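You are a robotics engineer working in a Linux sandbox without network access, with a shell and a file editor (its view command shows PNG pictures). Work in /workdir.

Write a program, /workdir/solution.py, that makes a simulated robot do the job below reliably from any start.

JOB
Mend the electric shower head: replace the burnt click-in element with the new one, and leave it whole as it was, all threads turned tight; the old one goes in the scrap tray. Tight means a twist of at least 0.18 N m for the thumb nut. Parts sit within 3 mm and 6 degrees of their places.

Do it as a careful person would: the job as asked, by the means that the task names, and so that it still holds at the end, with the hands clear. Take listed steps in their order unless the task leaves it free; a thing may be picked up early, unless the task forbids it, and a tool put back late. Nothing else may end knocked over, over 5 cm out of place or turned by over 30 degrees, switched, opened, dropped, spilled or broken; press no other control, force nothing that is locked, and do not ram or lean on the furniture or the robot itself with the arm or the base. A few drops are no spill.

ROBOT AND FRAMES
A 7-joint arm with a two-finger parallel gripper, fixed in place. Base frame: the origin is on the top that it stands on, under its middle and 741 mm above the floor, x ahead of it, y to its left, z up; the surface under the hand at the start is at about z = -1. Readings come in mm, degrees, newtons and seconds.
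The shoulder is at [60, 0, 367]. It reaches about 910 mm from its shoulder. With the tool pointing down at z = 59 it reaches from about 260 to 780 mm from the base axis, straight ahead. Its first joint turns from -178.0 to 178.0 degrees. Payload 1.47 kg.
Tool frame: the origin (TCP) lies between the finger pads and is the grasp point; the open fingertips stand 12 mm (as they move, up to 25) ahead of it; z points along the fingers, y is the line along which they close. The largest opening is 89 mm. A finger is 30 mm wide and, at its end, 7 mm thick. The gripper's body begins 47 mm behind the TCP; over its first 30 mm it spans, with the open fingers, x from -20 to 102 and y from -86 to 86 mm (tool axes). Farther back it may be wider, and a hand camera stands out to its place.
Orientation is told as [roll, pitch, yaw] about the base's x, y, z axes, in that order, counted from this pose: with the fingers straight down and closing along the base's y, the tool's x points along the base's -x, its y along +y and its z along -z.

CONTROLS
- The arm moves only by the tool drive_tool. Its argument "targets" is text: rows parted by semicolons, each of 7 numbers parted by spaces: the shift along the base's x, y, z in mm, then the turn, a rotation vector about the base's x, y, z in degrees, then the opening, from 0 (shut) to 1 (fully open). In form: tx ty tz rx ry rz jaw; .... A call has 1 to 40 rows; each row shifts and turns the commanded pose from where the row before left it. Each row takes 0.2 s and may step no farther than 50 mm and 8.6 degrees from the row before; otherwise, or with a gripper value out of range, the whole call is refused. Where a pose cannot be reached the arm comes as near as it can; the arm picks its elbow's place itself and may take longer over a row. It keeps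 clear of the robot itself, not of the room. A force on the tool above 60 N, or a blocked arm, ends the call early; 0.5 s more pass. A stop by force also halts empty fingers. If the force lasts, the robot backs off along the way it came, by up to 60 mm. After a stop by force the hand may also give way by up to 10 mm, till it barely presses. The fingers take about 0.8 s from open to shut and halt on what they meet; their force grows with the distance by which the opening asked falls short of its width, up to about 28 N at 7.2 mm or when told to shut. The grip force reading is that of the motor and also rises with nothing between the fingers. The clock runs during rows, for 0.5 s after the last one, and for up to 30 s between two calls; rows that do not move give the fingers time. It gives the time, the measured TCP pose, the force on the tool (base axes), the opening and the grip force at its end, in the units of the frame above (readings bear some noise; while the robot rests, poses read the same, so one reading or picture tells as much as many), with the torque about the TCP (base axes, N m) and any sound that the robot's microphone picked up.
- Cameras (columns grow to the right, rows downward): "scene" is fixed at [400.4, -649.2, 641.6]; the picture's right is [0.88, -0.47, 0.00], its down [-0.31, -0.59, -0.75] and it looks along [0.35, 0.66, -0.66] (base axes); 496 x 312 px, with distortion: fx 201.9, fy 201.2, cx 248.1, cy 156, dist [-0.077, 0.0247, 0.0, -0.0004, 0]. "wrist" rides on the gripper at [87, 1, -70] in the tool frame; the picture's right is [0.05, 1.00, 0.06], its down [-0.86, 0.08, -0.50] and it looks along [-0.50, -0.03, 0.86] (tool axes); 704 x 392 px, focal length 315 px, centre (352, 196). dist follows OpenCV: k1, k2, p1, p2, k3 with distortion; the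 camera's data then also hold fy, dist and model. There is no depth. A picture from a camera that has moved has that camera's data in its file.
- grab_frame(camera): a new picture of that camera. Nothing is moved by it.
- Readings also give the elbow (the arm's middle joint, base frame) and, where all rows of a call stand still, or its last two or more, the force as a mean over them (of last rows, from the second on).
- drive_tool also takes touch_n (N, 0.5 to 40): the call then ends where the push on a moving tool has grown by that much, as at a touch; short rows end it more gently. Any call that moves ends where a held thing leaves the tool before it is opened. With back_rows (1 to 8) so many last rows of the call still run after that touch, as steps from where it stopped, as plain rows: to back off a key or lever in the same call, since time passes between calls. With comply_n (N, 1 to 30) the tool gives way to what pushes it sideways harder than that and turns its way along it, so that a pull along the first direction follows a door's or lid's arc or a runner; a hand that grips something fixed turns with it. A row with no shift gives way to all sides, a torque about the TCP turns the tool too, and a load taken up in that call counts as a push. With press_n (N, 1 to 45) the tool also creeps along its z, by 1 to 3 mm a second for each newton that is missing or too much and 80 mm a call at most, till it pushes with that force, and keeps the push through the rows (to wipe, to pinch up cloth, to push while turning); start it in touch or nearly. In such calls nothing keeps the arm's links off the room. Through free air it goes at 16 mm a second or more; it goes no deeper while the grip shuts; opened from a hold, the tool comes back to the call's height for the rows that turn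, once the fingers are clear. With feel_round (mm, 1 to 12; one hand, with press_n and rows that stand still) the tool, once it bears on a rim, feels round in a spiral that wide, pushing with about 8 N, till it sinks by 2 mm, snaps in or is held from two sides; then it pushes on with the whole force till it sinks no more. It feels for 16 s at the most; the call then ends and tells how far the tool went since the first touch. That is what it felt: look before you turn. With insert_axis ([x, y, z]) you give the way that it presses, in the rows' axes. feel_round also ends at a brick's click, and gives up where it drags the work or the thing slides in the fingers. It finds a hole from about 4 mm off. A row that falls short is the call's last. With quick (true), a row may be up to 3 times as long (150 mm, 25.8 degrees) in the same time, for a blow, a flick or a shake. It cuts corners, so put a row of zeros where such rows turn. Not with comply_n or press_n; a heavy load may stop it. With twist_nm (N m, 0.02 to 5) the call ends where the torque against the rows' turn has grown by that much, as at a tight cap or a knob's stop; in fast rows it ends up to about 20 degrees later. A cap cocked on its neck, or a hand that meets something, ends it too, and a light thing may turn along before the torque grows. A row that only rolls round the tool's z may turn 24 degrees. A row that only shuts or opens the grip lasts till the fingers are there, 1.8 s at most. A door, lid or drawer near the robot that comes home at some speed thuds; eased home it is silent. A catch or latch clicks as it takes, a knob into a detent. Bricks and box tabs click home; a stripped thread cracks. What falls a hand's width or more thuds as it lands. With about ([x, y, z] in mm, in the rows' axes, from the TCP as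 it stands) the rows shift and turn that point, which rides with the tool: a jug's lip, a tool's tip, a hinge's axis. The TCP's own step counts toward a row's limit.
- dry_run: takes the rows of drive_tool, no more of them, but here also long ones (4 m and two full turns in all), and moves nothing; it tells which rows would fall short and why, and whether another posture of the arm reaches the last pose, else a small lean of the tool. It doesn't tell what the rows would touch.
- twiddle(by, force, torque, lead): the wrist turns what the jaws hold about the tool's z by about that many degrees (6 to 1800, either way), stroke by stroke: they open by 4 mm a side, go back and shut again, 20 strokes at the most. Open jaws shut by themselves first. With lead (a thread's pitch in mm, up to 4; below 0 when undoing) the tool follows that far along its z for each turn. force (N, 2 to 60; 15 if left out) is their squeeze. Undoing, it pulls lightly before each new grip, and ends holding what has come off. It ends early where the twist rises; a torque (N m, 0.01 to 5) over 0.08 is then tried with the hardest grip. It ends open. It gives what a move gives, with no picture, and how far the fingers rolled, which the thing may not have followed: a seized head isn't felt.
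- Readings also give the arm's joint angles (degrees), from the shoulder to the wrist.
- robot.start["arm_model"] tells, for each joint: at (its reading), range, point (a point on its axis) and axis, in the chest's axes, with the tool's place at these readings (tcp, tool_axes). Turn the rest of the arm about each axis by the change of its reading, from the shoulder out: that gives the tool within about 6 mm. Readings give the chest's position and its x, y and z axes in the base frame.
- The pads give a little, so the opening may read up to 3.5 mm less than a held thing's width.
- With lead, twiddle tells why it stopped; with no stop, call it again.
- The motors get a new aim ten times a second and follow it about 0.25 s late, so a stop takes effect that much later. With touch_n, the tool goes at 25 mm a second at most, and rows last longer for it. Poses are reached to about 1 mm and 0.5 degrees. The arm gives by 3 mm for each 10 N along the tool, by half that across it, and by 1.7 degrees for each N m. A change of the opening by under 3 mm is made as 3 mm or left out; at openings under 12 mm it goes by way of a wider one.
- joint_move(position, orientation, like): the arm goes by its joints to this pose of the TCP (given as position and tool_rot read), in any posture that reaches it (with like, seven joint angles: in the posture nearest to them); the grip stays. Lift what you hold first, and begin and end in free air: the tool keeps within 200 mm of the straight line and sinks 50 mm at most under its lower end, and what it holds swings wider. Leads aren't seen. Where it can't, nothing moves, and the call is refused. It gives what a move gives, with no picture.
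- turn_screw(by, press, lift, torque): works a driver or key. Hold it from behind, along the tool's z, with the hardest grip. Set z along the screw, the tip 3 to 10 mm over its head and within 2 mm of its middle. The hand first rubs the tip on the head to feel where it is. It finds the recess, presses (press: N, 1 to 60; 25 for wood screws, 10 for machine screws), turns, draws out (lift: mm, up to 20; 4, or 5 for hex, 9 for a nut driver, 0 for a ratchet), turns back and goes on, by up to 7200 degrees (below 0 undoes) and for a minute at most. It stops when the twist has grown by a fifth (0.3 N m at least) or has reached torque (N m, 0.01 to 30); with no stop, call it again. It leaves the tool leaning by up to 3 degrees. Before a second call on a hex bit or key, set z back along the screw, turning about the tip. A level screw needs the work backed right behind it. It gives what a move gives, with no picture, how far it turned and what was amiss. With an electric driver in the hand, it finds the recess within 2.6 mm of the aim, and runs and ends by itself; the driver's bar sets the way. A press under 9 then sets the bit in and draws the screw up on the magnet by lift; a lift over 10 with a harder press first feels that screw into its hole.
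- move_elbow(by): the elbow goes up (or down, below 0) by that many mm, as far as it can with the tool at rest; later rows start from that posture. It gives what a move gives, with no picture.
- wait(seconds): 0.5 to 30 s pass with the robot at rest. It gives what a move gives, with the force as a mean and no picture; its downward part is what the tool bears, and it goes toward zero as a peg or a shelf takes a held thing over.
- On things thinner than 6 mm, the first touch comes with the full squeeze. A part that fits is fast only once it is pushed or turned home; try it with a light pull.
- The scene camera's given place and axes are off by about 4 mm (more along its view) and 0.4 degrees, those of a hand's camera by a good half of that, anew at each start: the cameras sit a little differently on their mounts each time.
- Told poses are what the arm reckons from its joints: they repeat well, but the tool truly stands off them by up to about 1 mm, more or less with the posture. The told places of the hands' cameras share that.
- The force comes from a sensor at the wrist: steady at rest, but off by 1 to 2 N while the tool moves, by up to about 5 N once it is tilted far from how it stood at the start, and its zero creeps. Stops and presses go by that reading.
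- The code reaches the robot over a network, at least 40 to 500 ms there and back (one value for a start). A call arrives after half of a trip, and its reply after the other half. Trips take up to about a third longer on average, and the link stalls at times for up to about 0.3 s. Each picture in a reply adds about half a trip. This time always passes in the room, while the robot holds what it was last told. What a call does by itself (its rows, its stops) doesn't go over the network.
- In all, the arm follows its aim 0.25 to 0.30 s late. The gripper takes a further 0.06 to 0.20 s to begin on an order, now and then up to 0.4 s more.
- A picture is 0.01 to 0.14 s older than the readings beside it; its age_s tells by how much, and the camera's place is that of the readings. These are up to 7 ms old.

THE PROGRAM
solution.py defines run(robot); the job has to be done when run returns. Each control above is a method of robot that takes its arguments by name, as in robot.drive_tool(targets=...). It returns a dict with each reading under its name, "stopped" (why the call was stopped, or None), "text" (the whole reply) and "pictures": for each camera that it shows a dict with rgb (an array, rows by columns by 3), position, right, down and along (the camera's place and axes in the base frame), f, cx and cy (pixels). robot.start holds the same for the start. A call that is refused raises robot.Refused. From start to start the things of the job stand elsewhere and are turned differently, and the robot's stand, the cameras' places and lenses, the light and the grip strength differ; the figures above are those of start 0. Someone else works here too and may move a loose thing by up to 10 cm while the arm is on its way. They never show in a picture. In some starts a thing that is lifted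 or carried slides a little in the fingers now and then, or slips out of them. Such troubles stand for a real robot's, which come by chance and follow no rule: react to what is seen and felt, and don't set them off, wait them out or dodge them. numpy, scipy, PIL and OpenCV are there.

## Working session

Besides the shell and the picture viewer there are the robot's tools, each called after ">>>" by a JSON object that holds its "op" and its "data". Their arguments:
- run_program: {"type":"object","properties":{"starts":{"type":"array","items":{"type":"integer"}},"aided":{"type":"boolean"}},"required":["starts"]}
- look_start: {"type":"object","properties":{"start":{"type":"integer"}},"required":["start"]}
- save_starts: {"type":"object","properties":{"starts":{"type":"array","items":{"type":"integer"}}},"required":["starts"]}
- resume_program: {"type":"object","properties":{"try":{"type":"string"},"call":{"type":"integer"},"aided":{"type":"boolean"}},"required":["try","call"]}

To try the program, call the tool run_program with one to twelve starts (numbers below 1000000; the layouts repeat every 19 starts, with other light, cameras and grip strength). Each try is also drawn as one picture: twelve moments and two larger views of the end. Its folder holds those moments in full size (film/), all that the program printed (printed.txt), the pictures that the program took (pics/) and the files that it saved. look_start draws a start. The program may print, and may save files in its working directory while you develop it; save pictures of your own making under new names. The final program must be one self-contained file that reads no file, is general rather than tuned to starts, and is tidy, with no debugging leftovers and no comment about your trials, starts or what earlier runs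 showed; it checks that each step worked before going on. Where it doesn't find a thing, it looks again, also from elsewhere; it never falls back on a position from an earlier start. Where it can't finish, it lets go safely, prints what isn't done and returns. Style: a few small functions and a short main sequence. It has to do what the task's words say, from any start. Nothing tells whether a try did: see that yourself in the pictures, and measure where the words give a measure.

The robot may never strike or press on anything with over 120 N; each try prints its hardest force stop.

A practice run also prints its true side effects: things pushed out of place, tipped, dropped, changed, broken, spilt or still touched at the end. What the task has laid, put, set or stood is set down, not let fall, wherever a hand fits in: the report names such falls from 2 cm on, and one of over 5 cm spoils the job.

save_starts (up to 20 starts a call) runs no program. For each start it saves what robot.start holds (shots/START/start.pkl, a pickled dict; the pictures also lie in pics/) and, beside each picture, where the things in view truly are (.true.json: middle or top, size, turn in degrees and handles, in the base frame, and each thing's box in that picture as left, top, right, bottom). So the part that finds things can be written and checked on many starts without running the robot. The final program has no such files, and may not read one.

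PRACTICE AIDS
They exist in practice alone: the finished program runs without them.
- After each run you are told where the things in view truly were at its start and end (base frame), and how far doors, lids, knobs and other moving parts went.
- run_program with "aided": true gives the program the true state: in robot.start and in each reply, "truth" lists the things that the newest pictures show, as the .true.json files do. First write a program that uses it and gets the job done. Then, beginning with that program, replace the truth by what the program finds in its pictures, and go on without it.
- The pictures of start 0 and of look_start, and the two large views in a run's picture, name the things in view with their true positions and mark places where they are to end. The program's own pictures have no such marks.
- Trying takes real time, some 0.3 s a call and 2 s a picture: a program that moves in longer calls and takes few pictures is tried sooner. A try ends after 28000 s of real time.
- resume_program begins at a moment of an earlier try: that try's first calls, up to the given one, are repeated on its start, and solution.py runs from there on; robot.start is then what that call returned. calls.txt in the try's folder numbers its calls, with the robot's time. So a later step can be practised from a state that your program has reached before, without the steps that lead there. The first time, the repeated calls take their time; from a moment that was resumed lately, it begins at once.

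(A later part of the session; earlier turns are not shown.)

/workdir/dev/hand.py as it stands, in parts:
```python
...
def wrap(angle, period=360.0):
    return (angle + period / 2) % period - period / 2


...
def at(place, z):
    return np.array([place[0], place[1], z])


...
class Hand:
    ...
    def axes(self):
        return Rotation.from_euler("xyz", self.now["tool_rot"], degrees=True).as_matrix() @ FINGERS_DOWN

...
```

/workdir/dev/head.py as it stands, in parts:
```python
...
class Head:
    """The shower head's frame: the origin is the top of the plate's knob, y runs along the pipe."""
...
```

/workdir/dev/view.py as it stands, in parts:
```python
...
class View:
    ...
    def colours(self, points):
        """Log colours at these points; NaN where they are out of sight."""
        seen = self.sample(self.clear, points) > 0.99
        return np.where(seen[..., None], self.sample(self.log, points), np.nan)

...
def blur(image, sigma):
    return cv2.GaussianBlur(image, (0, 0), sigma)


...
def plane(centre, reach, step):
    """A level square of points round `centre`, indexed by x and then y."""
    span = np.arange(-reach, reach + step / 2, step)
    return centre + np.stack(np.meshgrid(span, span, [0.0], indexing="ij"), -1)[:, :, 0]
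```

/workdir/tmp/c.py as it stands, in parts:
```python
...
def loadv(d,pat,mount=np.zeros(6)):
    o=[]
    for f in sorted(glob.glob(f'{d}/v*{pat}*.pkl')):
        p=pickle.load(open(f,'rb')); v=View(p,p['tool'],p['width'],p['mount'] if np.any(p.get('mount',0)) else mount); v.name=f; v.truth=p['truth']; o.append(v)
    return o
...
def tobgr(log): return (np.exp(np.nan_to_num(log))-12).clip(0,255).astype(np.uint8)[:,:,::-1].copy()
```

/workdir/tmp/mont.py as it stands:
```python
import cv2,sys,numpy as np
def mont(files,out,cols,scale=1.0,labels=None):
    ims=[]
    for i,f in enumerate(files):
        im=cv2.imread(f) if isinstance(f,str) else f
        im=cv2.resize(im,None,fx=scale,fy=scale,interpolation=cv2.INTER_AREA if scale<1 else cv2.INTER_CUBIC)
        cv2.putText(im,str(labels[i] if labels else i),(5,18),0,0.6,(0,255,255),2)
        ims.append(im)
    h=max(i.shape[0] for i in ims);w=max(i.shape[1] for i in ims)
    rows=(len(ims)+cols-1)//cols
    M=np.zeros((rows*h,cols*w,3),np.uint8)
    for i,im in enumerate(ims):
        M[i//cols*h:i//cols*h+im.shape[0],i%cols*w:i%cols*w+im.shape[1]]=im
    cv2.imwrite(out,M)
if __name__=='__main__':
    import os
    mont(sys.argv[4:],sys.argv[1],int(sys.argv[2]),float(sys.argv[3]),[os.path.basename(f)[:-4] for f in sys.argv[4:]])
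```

```bash
cd /workdir && cat dev/e4.py; cat tmp/c.py tmp/vm.py
```

```text
class P:
    def __init__(s,name,d,top,bot,lap,eng,rad): s.name,s.d,s.top,s.bot,s.lap,s.eng,s.rad=name,d,top,bot,lap,eng,rad
def run(robot):
    h=Hand(robot); H=find_head(h); c=H.centre; s=H.scale
    print('HEAD',c,H.yaw,H.scale,h.now['time'])
    h.go(c+45*UP,downward(easy_yaw(c)),0); h.grip(0); h.line(c+32*UP); h.rise(-15,1,touch_n=2); print('TOUCH',h.place[2]-24.6-c[2]); c[2]=h.place[2]-24.6; h.rise(150,40)
    pickle.dump((c,H.yaw,H.scale,h.mount),open('head.pkl','wb'))
    T=c[2]-24-108.5*s; obs=[(c,130*s+75)]; seen={}
    for x,y in ((-200,-60),(0,-200),(200,0)):
        h.go(*h.overhead(at(H.point(x,y),0),430),88.8)
        for t in tr(h,'survey','new','tray'):
            if 'centre' in t: seen[t['name']]=np.array(t['centre'])
    obs+=[(seen['new element'],35),(seen['scrap tray'],80),(H.point(220/s,52/s),45)]
    def spot(rad):
        G=plane(np.zeros(3),380,10).reshape(-1,3); G=G[(G[:,1]<-60)&(G[:,1]>-385+rad)]; G=G[np.argsort(np.linalg.norm(G,axis=1))]@H.axes.T+at(c,T)
        for g in G:
            if 200+max(rad,90)<apart(g,SHOULDER)<660 and all(apart(g,o)>r+rad for o,r in obs): obs.append((g,rad)); return g
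    def inhand(p,tag):
        ts=tr(h,p.name+'_'+tag)
        r=pickle.load(open('v%03d_%s.pkl'%(NPIC[0],(p.name+'_'+tag).replace(' ','_')),'rb'))
        ts=[t for t in r['truth'] if p.name in t['name']]
        if ts:
            t=min(ts,key=lambda t:apart(t['centre'],h.place)); print('   HAND',p.name,tag,(t['centre']-h.place)@h.axes,'tilt',t['tilt'],'yaw',t['yaw'],'w',h.width); return t
    def opening(p): return p.d*s+16
    def hang(p): return (p.top-p.bot-p.lap)*s+tip_length(p.d*s)
    def high(p): return c[2]+12+hang(p)
    def park(p,where=None):
        p.park=spot(p.rad) if where is None else where; p.pyaw=easy_yaw(p.park)
        st=h.line(at(h.aim,high(p)),12); show(h,'lift'); inhand(p,'lifted')
        h.go(at(p.park,high(p)),downward(p.pyaw)); h.go(p.park+(hang(p)+8)*UP); inhand(p,'low')
        h.rise(-16,2,touch_n=2); show(h,'put %.1f'%(h.place[2]-hang(p)-p.park[2])); p.park=h.place; h.grip(opening(p)); h.rise(45); inhand(p,'parked'); h.line(at(h.aim,c[2]+45),40); h.raise_elbow()
    def fetch(p):
        h.go(at(p.park,c[2]+45),downward(p.pyaw),opening(p)); h.go(p.park+45*UP); inhand(p,'again')
        h.go(p.park+20*UP); h.line(p.park,4,touch_n=4); h.grip(0); show(h,'grip'); inhand(p,'regripped')
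        h.line(at(h.aim,high(p)),20); show(h,'lift')
    def seat(p,yaw):
        h.go(at(p.seat,high(p)),downward(yaw)); h.go(p.seat+(p.eng*s+5)*UP); inhand(p,'over')
        h.line(p.seat-3*UP,2,touch_n=4,comply_n=1.5); show(h,'down %.1f'%(h.place[2]-p.seat[2]))
        if h.place[2]>p.seat[2]+1.8:
            h.drive([h.still()]*2,press_n=8,feel_round=4); show(h,'FEEL %.1f'%(h.place[2]-p.seat[2]))
    try:
        nuts=[]
        for a in NUT_ANGLES:
            p=P('nut',25,-14.8,-35.3,13,5,36); nuts.append(p); S=H.point(*(89.7*level(a))[:2],p.bot)+hang(p)*UP; ey=easy_yaw(S); p.stud=S
            h.go(at(S,c[2]+45),downward(ey-120),42); h.raise_elbow(); h.go(S+20*UP); h.line(S,4,touch_n=4); h.grip(0); show(h,'nut'); inhand(p,'on')
            for k in range(14):
                h.drive([h.still(0)]+[[0,0,0.1,0,0,24,0]]*10); z=h.place[2]; show(h,'stroke')
                h.line(at(h.aim,z+2.5)); show(h,'pull')
                if h.place[2]>z+1.5:
                    h.rise(6,2,touch_n=5); show(h,'pull2')
                    if h.place[2]>z+5: break
                h.drive([[0,0,h.place[2]-h.aim[2],0,0,0,0],h.still(36)]+[[0,0,0,0,0,-24,36]]*10); h.raise_elbow()
            p.seat=at(S,z); print('OFF',k,z-S[2]); inhand(p,'off'); park(p)
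        parts=[P('plate',34,0,-40,11,14,115),P('restrictor',30,-20.3,-38.3,6.5,9,40),P('strainer',37,-28.8,-41,7,12,55),P('chamber',54,-40.8,-99.8,16,54,50),P('spacer',38,-46.8,-56.8,8,9,75),P('burnt',23.2,-56.8,-98.8,23,8,30)]
        Y=easy_yaw(c)
        for p in parts:
            p.seat=H.point(0,0,p.bot)+hang(p)*UP
            h.go(at(c,c[2]+45),downward(Y),opening(p)); inhand(p,'above'); h.go(p.seat+(p.lap*s+5)*UP); h.line(p.seat,4,touch_n=4); h.grip(0); show(h,p.name); p.seat=h.place; inhand(p,'gripped')
            if p.name=='burnt':
                for i in range(8):
                    h.rise(2.5); show(h,'pull')
                    if h.place[2]>p.seat[2]+2.5: break
            h.rise(p.eng*s+3,4,touch_n=15); show(h,'out'); park(p,at(seen['scrap tray'],T+4) if p.name=='burnt' and apart(seen['scrap tray'],SHOULDER)>220 else None)
        for p in parts[::-1]:
            fetch(p); seat(p,Y)
            if p.name=='burnt':
                for f in (10,15,20,26,32,38,44):
                    h.drive([h.still()]*5,press_n=f); show(h,'press %d'%f)
                    if 'snap' in h.now.get('heard',''): break
                h.line(at(h.aim,h.place[2]))
            h.grip(opening(p)); h.line(at(c,c[2]+45)); inhand(p,'seated')
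        for p in nuts[::-1]:
            ey=easy_yaw(p.stud); fetch(p); seat(p,ey+120)
            for k in range(16):
                st=h.drive([h.still(0)]+[[0,0,0 if k==0 else -24/360,0,0,-24,0]]*10,twist_nm=0.12,**(dict(press_n=3) if k==0 else {})); show(h,'stroke')
                if st: break
                h.drive([[0,0,h.place[2]-h.aim[2],0,0,0,0],h.still(36)]); h.drive([[*(p.stud+max(5.5-0.67*k,0)*UP-h.aim)/10,0,0,24,36]]*10); h.raise_elbow()
            h.grip(40); inhand(p,'snug'); h.line(at(h.aim,c[2]+45))
        for p in nuts:
            h.go(at(p.stud,c[2]+45),downward(easy_yaw(p.stud)+40),40); h.go(p.stud+20*UP); h.line(p.stud-1.5*UP,4,touch_n=4); h.grip(0); show(h,'grip')
            h.drive([[0,0,0,0,0,-2,0]]*40,twist_nm=0.35); show(h,'TIGHT %.0f'%wrap(easy_yaw(p.stud)+40-h.now['tool_rot'][2])); h.grip(40); inhand(p,'tight'); h.line(at(h.aim,c[2]+45))
        h.go(*h.overhead(c,300)); tr(h,'end'); print('DONE')
    except Trouble as e:
        show(h,'TROUBLE'); h.grip(80); h.line(at(h.aim,260)); tr(h,'trouble',p.name)
import sys,json,glob,pickle,os,time,warnings
warnings.simplefilter('ignore')
sys.path.insert(0,'/workdir/tmp')
from mont import mont
for m in ('hand','view','head','bench','parts','plan'):
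    if os.path.exists(f'/workdir/dev/{m}.py'): exec(compile(open(f'/workdir/dev/{m}.py').read(),f'/workdir/dev/{m}.py','exec'))
LOG=print
np.set_printoptions(suppress=True,precision=2,linewidth=170)
def loadv(d,pat,mount=np.zeros(6)):
    o=[]
    for f in sorted(glob.glob(f'{d}/v*{pat}*.pkl')):
        p=pickle.load(open(f,'rb')); v=View(p,p['tool'],p['width'],p['mount'] if np.any(p.get('mount',0)) else mount); v.name=f; v.truth=p['truth']; o.append(v)
    return o
def rundir(n): return glob.glob(f'/workdir/runs/{n:03d}_*')[0]
def tobgr(log): return (np.exp(np.nan_to_num(log))-12).clip(0,255).astype(np.uint8)[:,:,::-1].copy()
import sys,pickle,glob,os,cv2
sys.path.insert(0,'/workdir/tmp')
from mont import mont
# vm.py run cols scale crop patterns...
run,cols,sc,crop=sys.argv[1:5]
d=glob.glob(f'/workdir/runs/{run}*')[0]
fs=[f for p in sys.argv[5:] for f in sorted(glob.glob(f'{d}/**/v*{p}*.pkl',recursive=True))]
ims=[pickle.load(open(f,'rb'))['rgb'][:,:,::-1].copy() for f in fs]
if crop!='-':
    x0,y0,x1,y1=map(int,crop.split(',')); ims=[i[y0:y1,x0:x1].copy() for i in ims]
mont(ims,'/workdir/tmp/m1.png',int(cols),float(sc),[os.path.basename(f)[:-4] for f in fs])
```

```bash
cd /workdir; ls runs/013_start1 runs/025_start1 | head -150 | tr '\n' ' '; cat tmp/mont.py; python tmp/vm.py 013_start1 3 0.8 - survey
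```

```text
runs/013_start1: calls.txt film film.png head.pkl log.txt pics printed.txt solution.py v001_search.pkl v002_cal.pkl v003_cal.pkl v004_cal.pkl v005_cal.pkl v006_survey.pkl v007_survey.pkl v008_survey.pkl v009_survey.pkl  runs/025_start1: calls.txt film film.png head.pkl log.txt pics printed.txt solution.py v001_search.pkl v002_confirm.pkl v003_cal.pkl v004_cal.pkl v005_cal.pkl v006_cal.pkl v007_cal.pkl v008_cal.pkl v009_survey.pkl v010_survey.pkl v011_survey.pkl v012_nut_on.pkl v013_nut_off.pkl v014_nut_lifted.pkl v015_nut_low.pkl v016_nut_parked.pkl v017_nut_on.pkl v018_nut_off.pkl v019_nut_lifted.pkl v020_nut_low.pkl v021_nut_parked.pkl v022_nut_on.pkl v023_nut_off.pkl v024_nut_lifted.pkl v025_nut_low.pkl v026_nut_parked.pkl v027_plate_above.pkl v028_plate_gripped.pkl import cv2,sys,numpy as np
def mont(files,out,cols,scale=1.0,labels=None):
    ims=[]
    for i,f in enumerate(files):
        im=cv2.imread(f) if isinstance(f,str) else f
        im=cv2.resize(im,None,fx=scale,fy=scale,interpolation=cv2.INTER_AREA if scale<1 else cv2.INTER_CUBIC)
        cv2.putText(im,str(labels[i] if labels else i),(5,18),0,0.6,(0,255,255),2)
        ims.append(im)
    h=max(i.shape[0] for i in ims);w=max(i.shape[1] for i in ims)
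    rows=(len(ims)+cols-1)//cols
    M=np.zeros((rows*h,cols*w,3),np.uint8)
    for i,im in enumerate(ims):
        M[i//cols*h:i//cols*h+im.shape[0],i%cols*w:i%cols*w+im.shape[1]]=im
    cv2.imwrite(out,M)
if __name__=='__main__':
    import os
    mont(sys.argv[4:],sys.argv[1],int(sys.argv[2]),float(sys.argv[3]),[os.path.basename(f)[:-4] for f in sys.argv[4:]])
```

View /workdir/start0/pics/000_scene.png

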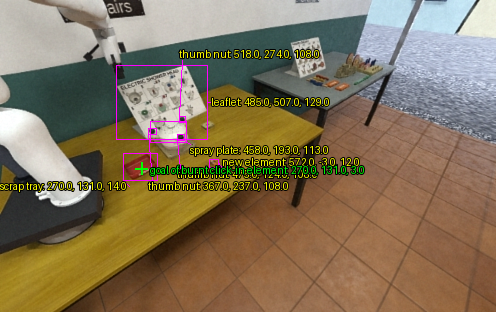

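View /workdir/tmp/m1.png

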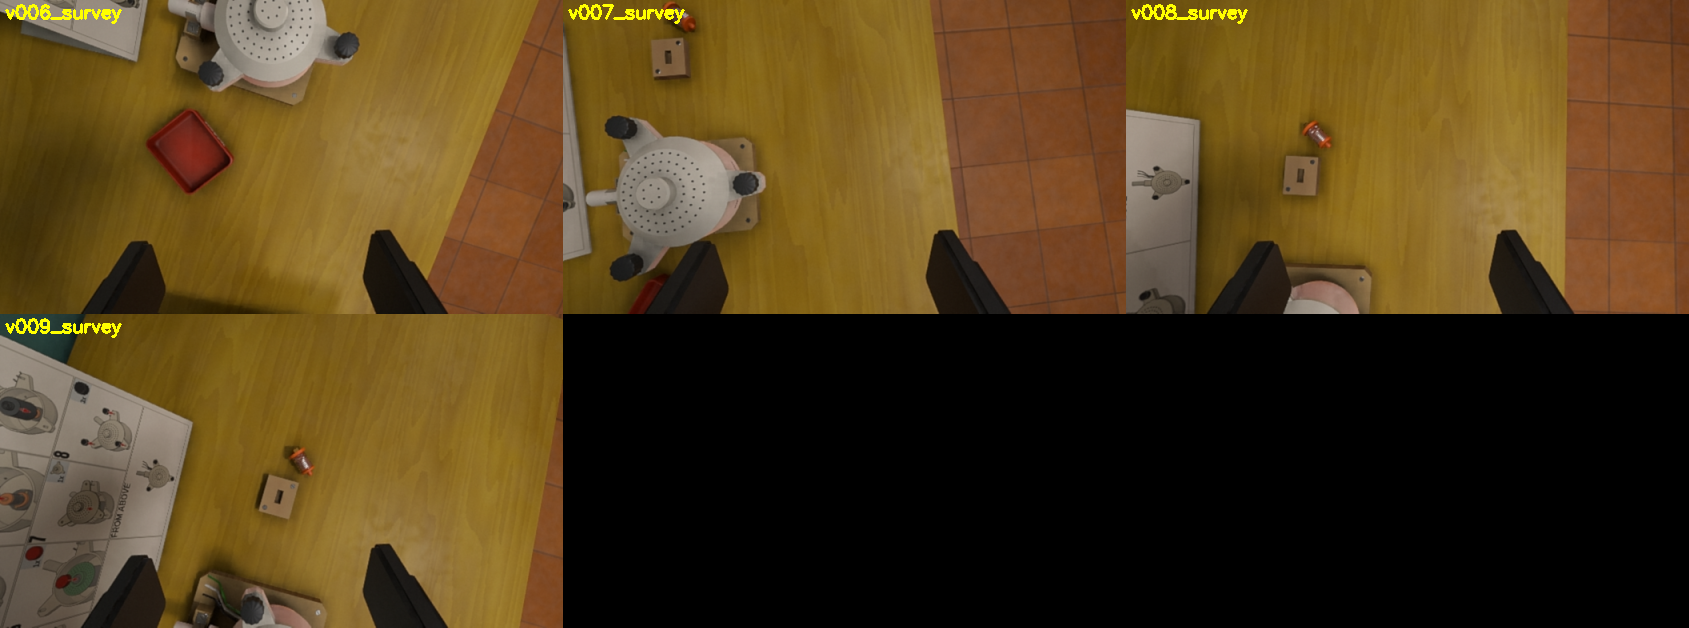

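```bash
cd /workdir && cat > tmp/t5.py <<'EOF'
exec(open('/workdir/tmp/c.py').read())
ims=[];lab=[]
def lay(k):
    d=sorted(glob.glob(f'/workdir/runs/01[34]_start{k}'))[-1]
    c,yaw,s,mount=pickle.load(open(d+'/head.pkl','rb'))
    return d,Head(c,yaw,s),mount
for k in range(19):
    d,H,mount=lay(k)
    V=loadv(d,'survey',mount); T=H.centre[2]-24-108.5*H.scale
    xs=np.arange(-550,550,2.5); ys=np.arange(450,-480,-2.5)
    G=np.stack([*np.meshgrid(xs,ys),0*np.meshgrid(xs,ys)[0]],-1)@H.axes.T+at(H.centre,T)
    M=np.nanmedian([v.colours(G) for v in V],0)
    im=tobgr(M)
    r=np.hypot(G[...,0]-60,G[...,1])
    for R in (270,660): im[abs(r-R)<1.5]=(255,255,0)
    ims.append(im);lab.append('%d s%.2f'%(k,H.scale))
mont(ims,'/workdir/tmp/m1.png',5,0.9,lab)
EOF
python tmp/t5.py
```

```text
(no output)
```

View /workdir/tmp/m1.png

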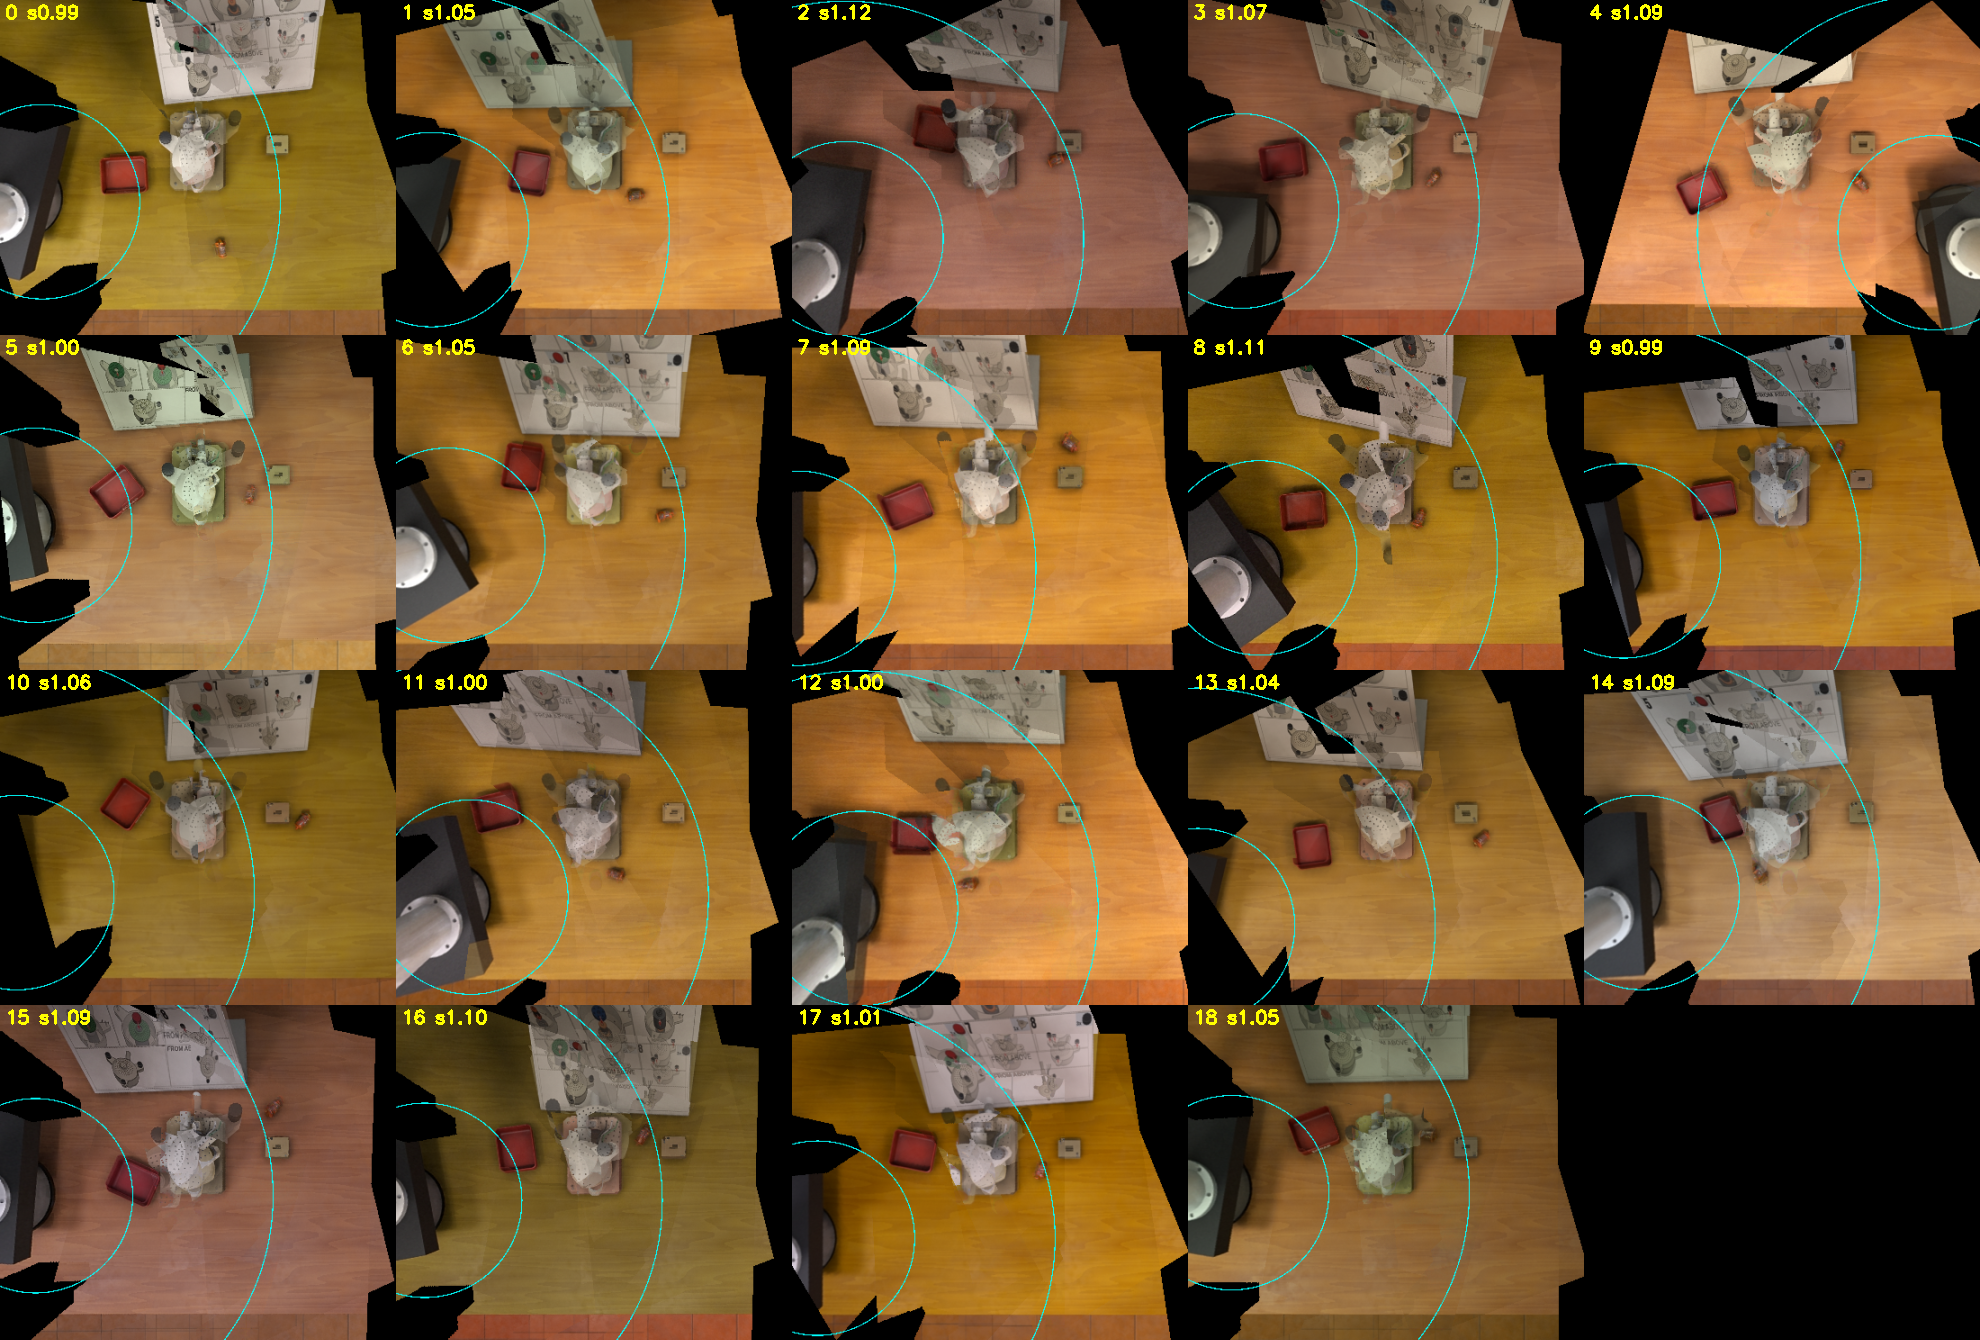

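```bash
cd /workdir && ls runs/009_start0 runs/010_start0 runs/011_start0 runs/017_start0 runs/018_start0 runs/021_start0 runs/027_start11 runs/025_start11| tr '\n' ' '; ls runs/025_start*/v*restr*parked* runs/025_start*/v*strain*parked* runs/025_start*/v*plate*parked*; python - <<'EOF'
import sys,glob,cv2
sys.path.insert(0,'/workdir/tmp')
from mont import mont
fs=sorted(glob.glob('/workdir/runs/009_start0/pics/*wrist*.png'))+sorted(glob.glob('/workdir/runs/010_start0/pics/*wrist*.png'))+sorted(glob.glob('/workdir/runs/011_start0/pics/*wrist*.png'))
print(len(fs))
mont(fs[-20:],'/workdir/tmp/m1.png',4,0.65,[f[14:17]+f.split('/')[-1][:4] for f in fs[-20:]])
EOF
```

```text
runs/009_start0: calls.txt film film.png pics printed.txt solution.py v001_chamber.pkl v002_chamber.pkl v003_chamber.pkl v004_chamber_above.pkl v005_chamber_gripped.pkl v006_chamber_lifted.pkl v007_chamber_parked.pkl v008_chamber_side.pkl v009_disc.pkl v010_disc.pkl v011_disc.pkl  runs/010_start0: calls.txt film film.png pics printed.txt solution.py v001_spacer_above.pkl v002_spacer_gripped.pkl v003_spacer_lifted.pkl v004_spacer_parked.pkl  runs/011_start0: calls.txt film film.png pics printed.txt solution.py v001_old.pkl v002_old_grip.pkl v003_old_pulled.pkl v004_old_lift.pkl v005_tray.pkl v006_socket.pkl v007_socket.pkl v008_socket.pkl v009_block.pkl v010_block.pkl v011_block.pkl v012_new.pkl v013_new.pkl v014_new.pkl v015_new.pkl v016_new.pkl v017_new.pkl  runs/017_start0: calls.txt film film.png pics printed.txt solution.py v001_a.pkl v002_g1.pkl v003_put.pkl v004_plugview.pkl  runs/018_start0: calls.txt film film.png pics printed.txt solution.py v001_put.pkl v002_pre.pkl v003_g2.pkl v004_flipped.pkl v005_stood.pkl v006_open.pkl v007_end.pkl  runs/021_start0: calls.txt film film.png log.txt pics printed.txt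 solution.py v001_spacer_grip.pkl v002_spacer_in.pkl v003_spacer_in.pkl v004_spacer_in.pkl v005_spacer_done.pkl v006_chamber_grip.pkl v007_chamber_in.pkl v008_chamber_in.pkl v009_chamber_in.pkl v010_chamber_done.pkl v011_strainer_grip.pkl v012_strainer_in.pkl v013_strainer_in.pkl v014_strainer_in.pkl v015_strainer_done.pkl v016_restrictor_grip.pkl v017_restrictor_in.pkl v018_restrictor_in.pkl v019_restrictor_in.pkl v020_restrictor_done.pkl v021_plate_grip.pkl v022_plate_in.pkl v023_plate_in.pkl v024_plate_in.pkl v025_plate_done.pkl  runs/025_start11: calls.txt film film.png head.pkl log.txt pics printed.txt solution.py v001_search.pkl v002_search.pkl v003_search.pkl v004_confirm.pkl v005_cal.pkl v006_cal.pkl v007_cal.pkl v008_cal.pkl v009_cal.pkl v010_cal.pkl v011_survey.pkl v012_survey.pkl v013_survey.pkl v014_nut_on.pkl v015_nut_off.pkl v016_nut_lifted.pkl v017_nut_low.pkl v018_nut_parked.pkl v019_nut_on.pkl v020_nut_off.pkl v021_nut_lifted.pkl v022_nut_low.pkl v023_nut_parked.pkl v024_nut_on.pkl v025_nut_off.pkl v026_nut_lifted.pkl v027_nut_low.pkl v028_nut_parked.pkl v029_plate_above.pkl v030_plate_gripped.pkl v031_plate_lifted.pkl v032_plate_low.pkl v033_plate_parked.pkl v034_restrictor_above.pkl v035_restrictor_gripped.pkl v036_restrictor_lifted.pkl v037_restrictor_low.pkl v038_restrictor_parked.pkl v039_strainer_above.pkl v040_strainer_gripped.pkl v041_strainer_lifted.pkl v042_trouble.pkl  runs/027_start11: calls.txt film film.png log.txt pics printed.txt solution.py runs/025_start11/v033_plate_parked.pkl
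runs/025_start11/v038_restrictor_parked.pkl
runs/025_start12/v032_plate_parked.pkl
runs/025_start12/v037_restrictor_parked.pkl
runs/025_start8/v031_plate_parked.pkl
runs/025_start8/v036_restrictor_parked.pkl
32ls: cannot access 'runs/025_start*/v*strain*parked*': No such file or directory
```

View /workdir/tmp/m1.png

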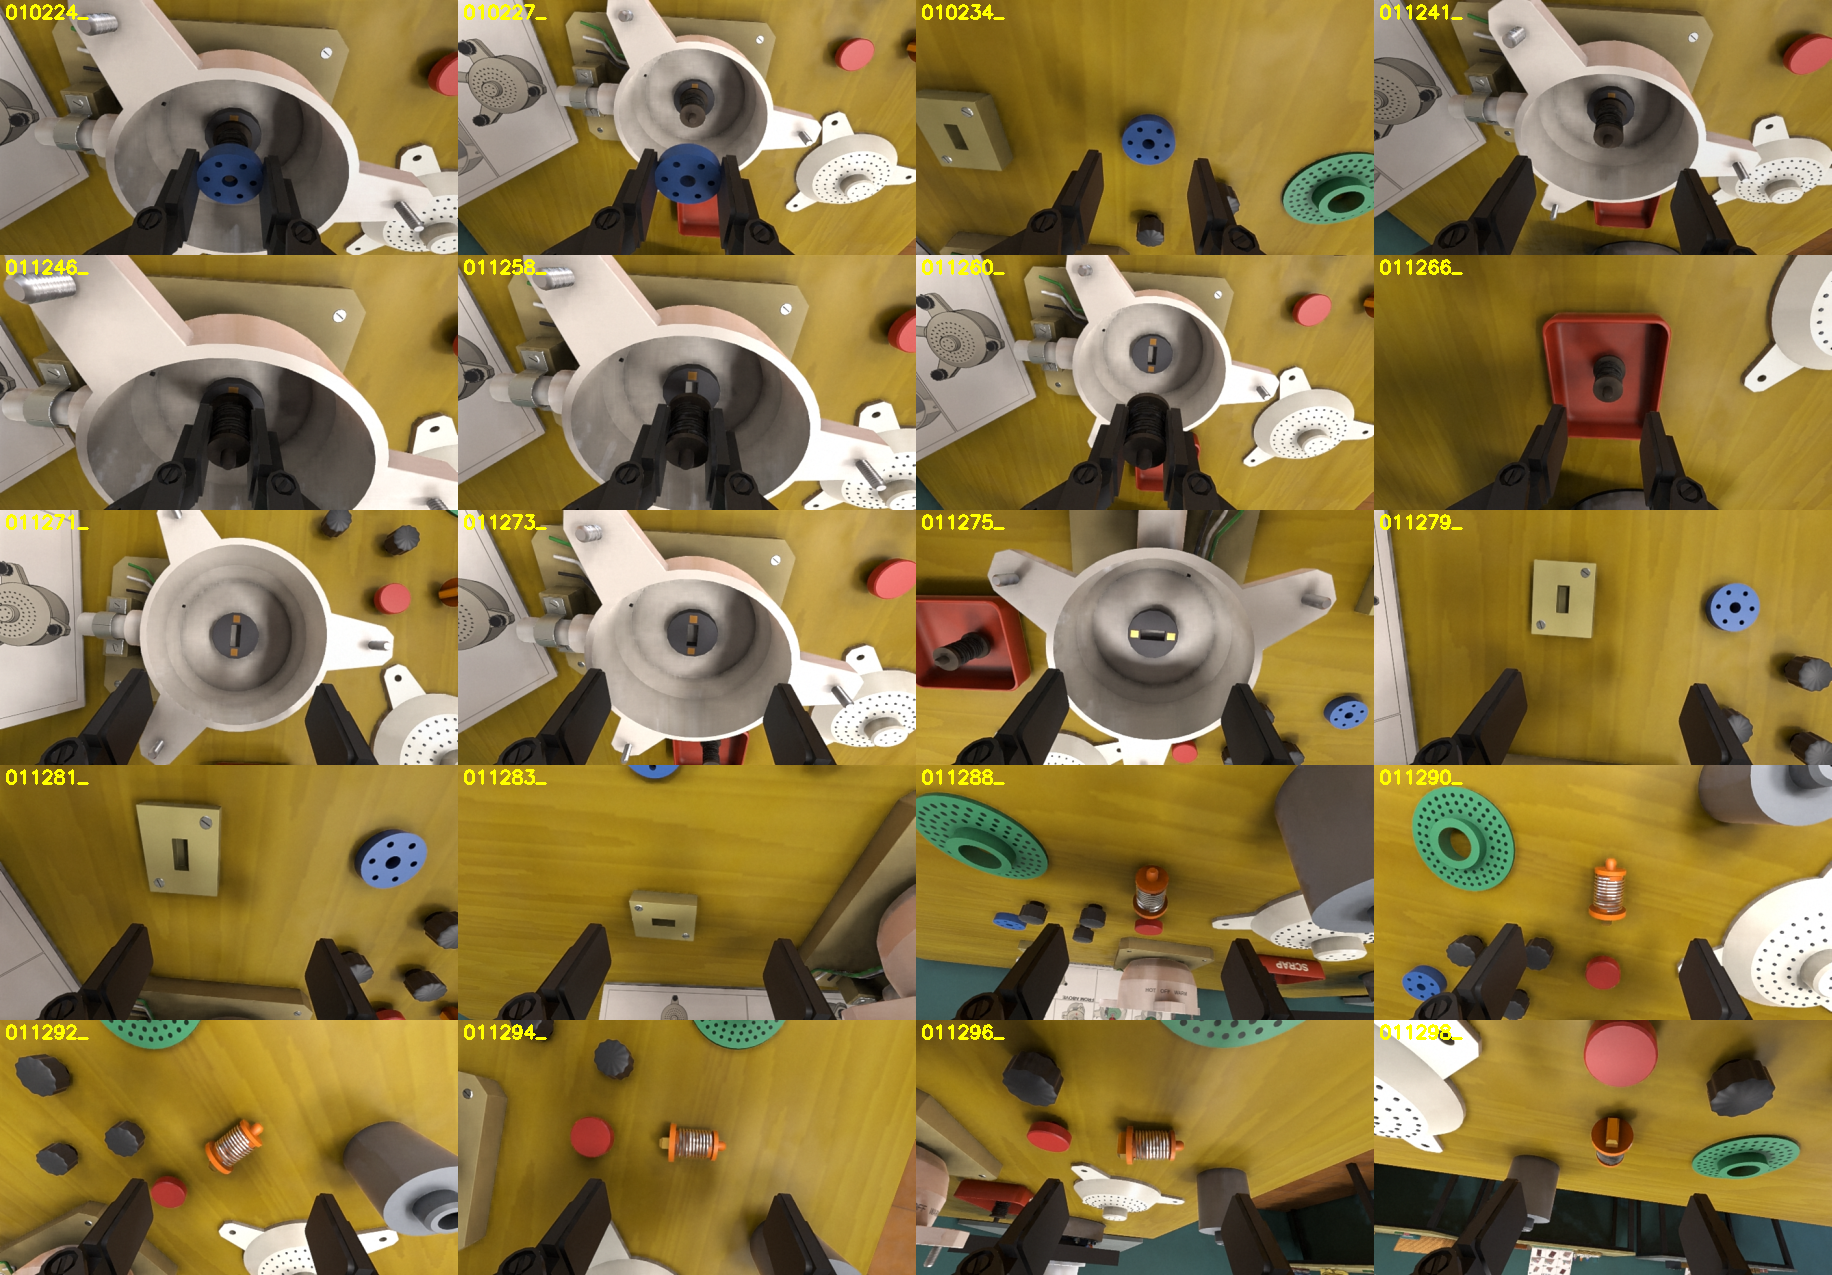

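```bash
cd /workdir && cat >> tmp/c.py <<'EOF'
def lay(k,pat='01[34]'):
    d=sorted(glob.glob(f'/workdir/runs/{pat}_start{k}'))[-1]
    c,yaw,s,mount=pickle.load(open(d+'/head.pkl','rb'))[:4]
    return d,Head(c,yaw,s),mount
EOF
cat > tmp/t6.py <<'EOF'
exec(open('/workdir/tmp/c.py').read())
def sweep(V,H,T,x,y,R,zs):
    out=[]
    for z in zs:
        G=(plane(np.array([x,y,0.]),R,0.7))@H.axes.T+at(H.centre,T+z)
        I=[v.colours(G).mean(-1) for v in V]; I=[(i-blur(i,5)).ravel() for i in I if not np.isnan(i).any()]
        if len(I)<2: out.append(0); continue
        C=np.corrcoef(I); out.append(np.clip(C[np.triu_indices(len(I),1)],0,1).__pow__(2).mean())
    return zs[np.argmax(out)],round(max(out),2)
ims=[];lab=[]
for k in (2,5,9,8):
    d,H,mount=lay(k,'025'); s=H.scale
    V=loadv(d,'survey',mount)+loadv(d,'cal',mount)+loadv(d,'confirm',mount)+loadv(d,'search',mount); T=H.centre[2]-24-108.5*s
    print(k,round(s,3),'block',sweep(V,H,T,220,52,24,np.arange(0,35,1.)),'base',sweep(V,H,T,60,-62,16,np.arange(0,25,1.)),sweep(V,H,T,-60,-62,16,np.arange(0,25,1.)),'clamp',sweep(V,H,T,0,95*s,14,np.arange(40,95,1.)))
    if k in(2,9):
      for vi,z in ((0,10),(2,10),(3,10)):
        xs=np.arange(-130,270,0.7); ys=np.arange(200,-120,-0.7); X,Y=np.meshgrid(xs,ys)
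        im=tobgr(V[vi].colours(np.stack([X,Y,0*X],-1)@H.axes.T+at(H.centre,T+z)))
        im[(abs(wrap(X,20))<0.5)&(abs(wrap(Y,20))<2)|(abs(wrap(X,20))<2)&(abs(wrap(Y,20))<0.5)]=(255,255,0); im[(abs(wrap(X,100))<.4)|(abs(wrap(Y,100))<.4)]=(255,0,0)
        ims.append(im);lab.append('%d s%.2f'%(k,s))
mont(ims,'/workdir/tmp/m1.png',3,1,lab)
EOF
python tmp/t6.py
```

```text
2 1.113 block (np.float64(18.0), np.float64(0.42)) base (np.float64(16.0), np.float64(0.05)) (np.float64(18.0), np.float64(0.01)) clamp (np.float64(65.0), np.float64(0.31))Traceback (most recent call last):
  File "/workdir/tmp/t6.py", line 12, in <module>
    d,H,mount=lay(k,'025'); s=H.scale
              ~~~^^^^^^^^^
  File "<string>", line 18, in lay
FileNotFoundError: [Errno 2] No such file or directory: '/workdir/runs/025_start5/head.pkl'
```

View /workdir/tmp/m1.png

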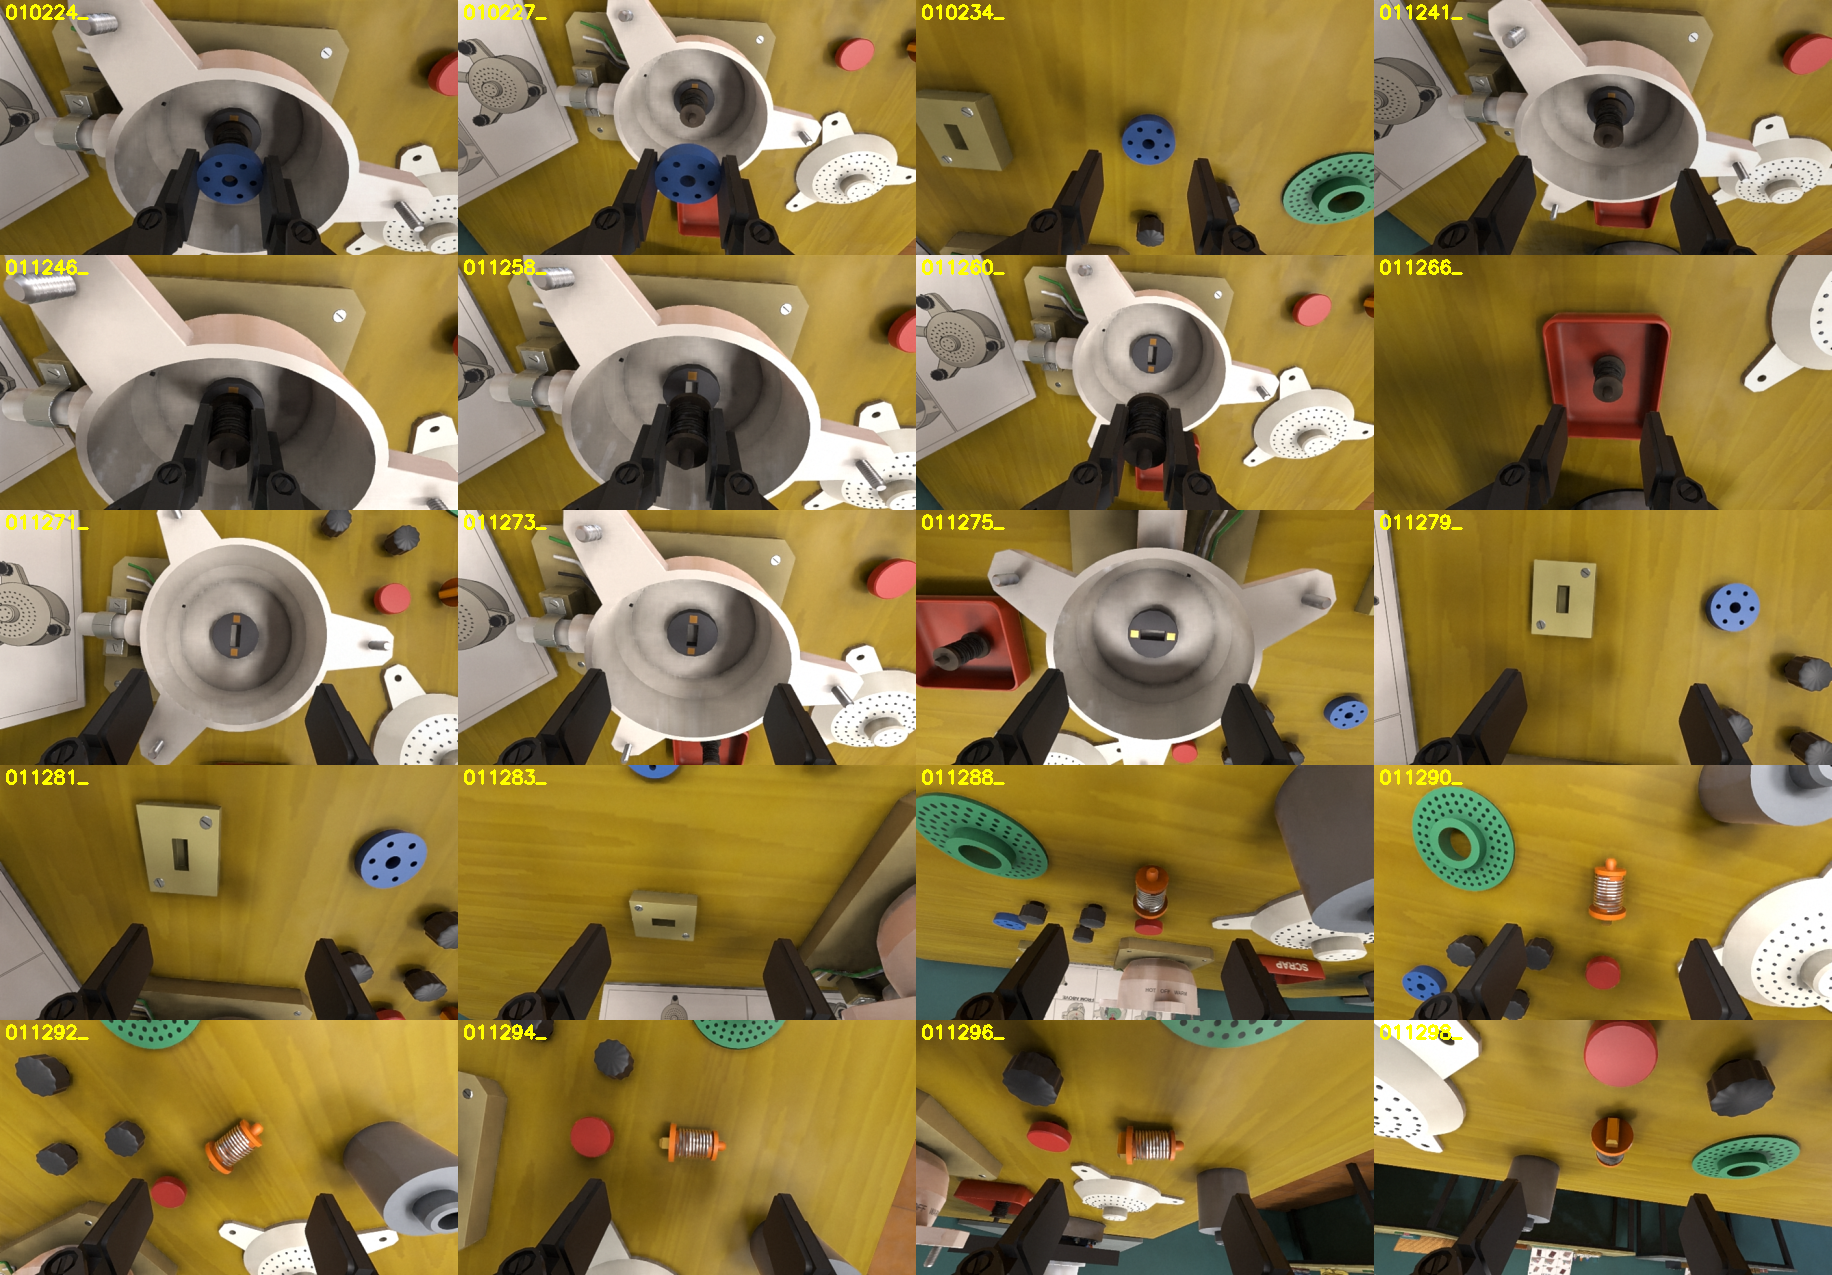

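```bash
cd /workdir && ls runs/025_start*/head.pkl | tr '\n' ' '; sed -i 's/for k in (2,5,9,8)/for k in (2,11,12,8)/; s/k in(2,9)/k in(2,11)/' tmp/t6.py; python tmp/t6.py
```

```text
runs/025_start1/head.pkl runs/025_start10/head.pkl runs/025_start11/head.pkl runs/025_start12/head.pkl runs/025_start2/head.pkl runs/025_start3/head.pkl runs/025_start4/head.pkl runs/025_start6/head.pkl runs/025_start7/head.pkl runs/025_start8/head.pkl runs/025_start9/head.pkl 2 1.113 block (np.float64(18.0), np.float64(0.42)) base (np.float64(16.0), np.float64(0.05)) (np.float64(18.0), np.float64(0.01)) clamp (np.float64(65.0), np.float64(0.31))
11 0.998 block (np.float64(16.0), np.float64(0.59)) base (np.float64(19.0), np.float64(0.17)) (np.float64(18.0), np.float64(0.03)) clamp (np.float64(55.0), np.float64(0.14))
12 1.006 block (np.float64(15.0), np.float64(0.72)) base (np.float64(17.0), np.float64(0.06)) (np.float64(24.0), np.float64(0.03)) clamp (np.float64(51.0), np.float64(0.24))
8 1.117 block (np.float64(16.0), np.float64(0.46)) base (np.float64(17.0), np.float64(0.1)) (np.float64(18.0), np.float64(0.02)) clamp (np.float64(66.0), np.float64(0.29))
```

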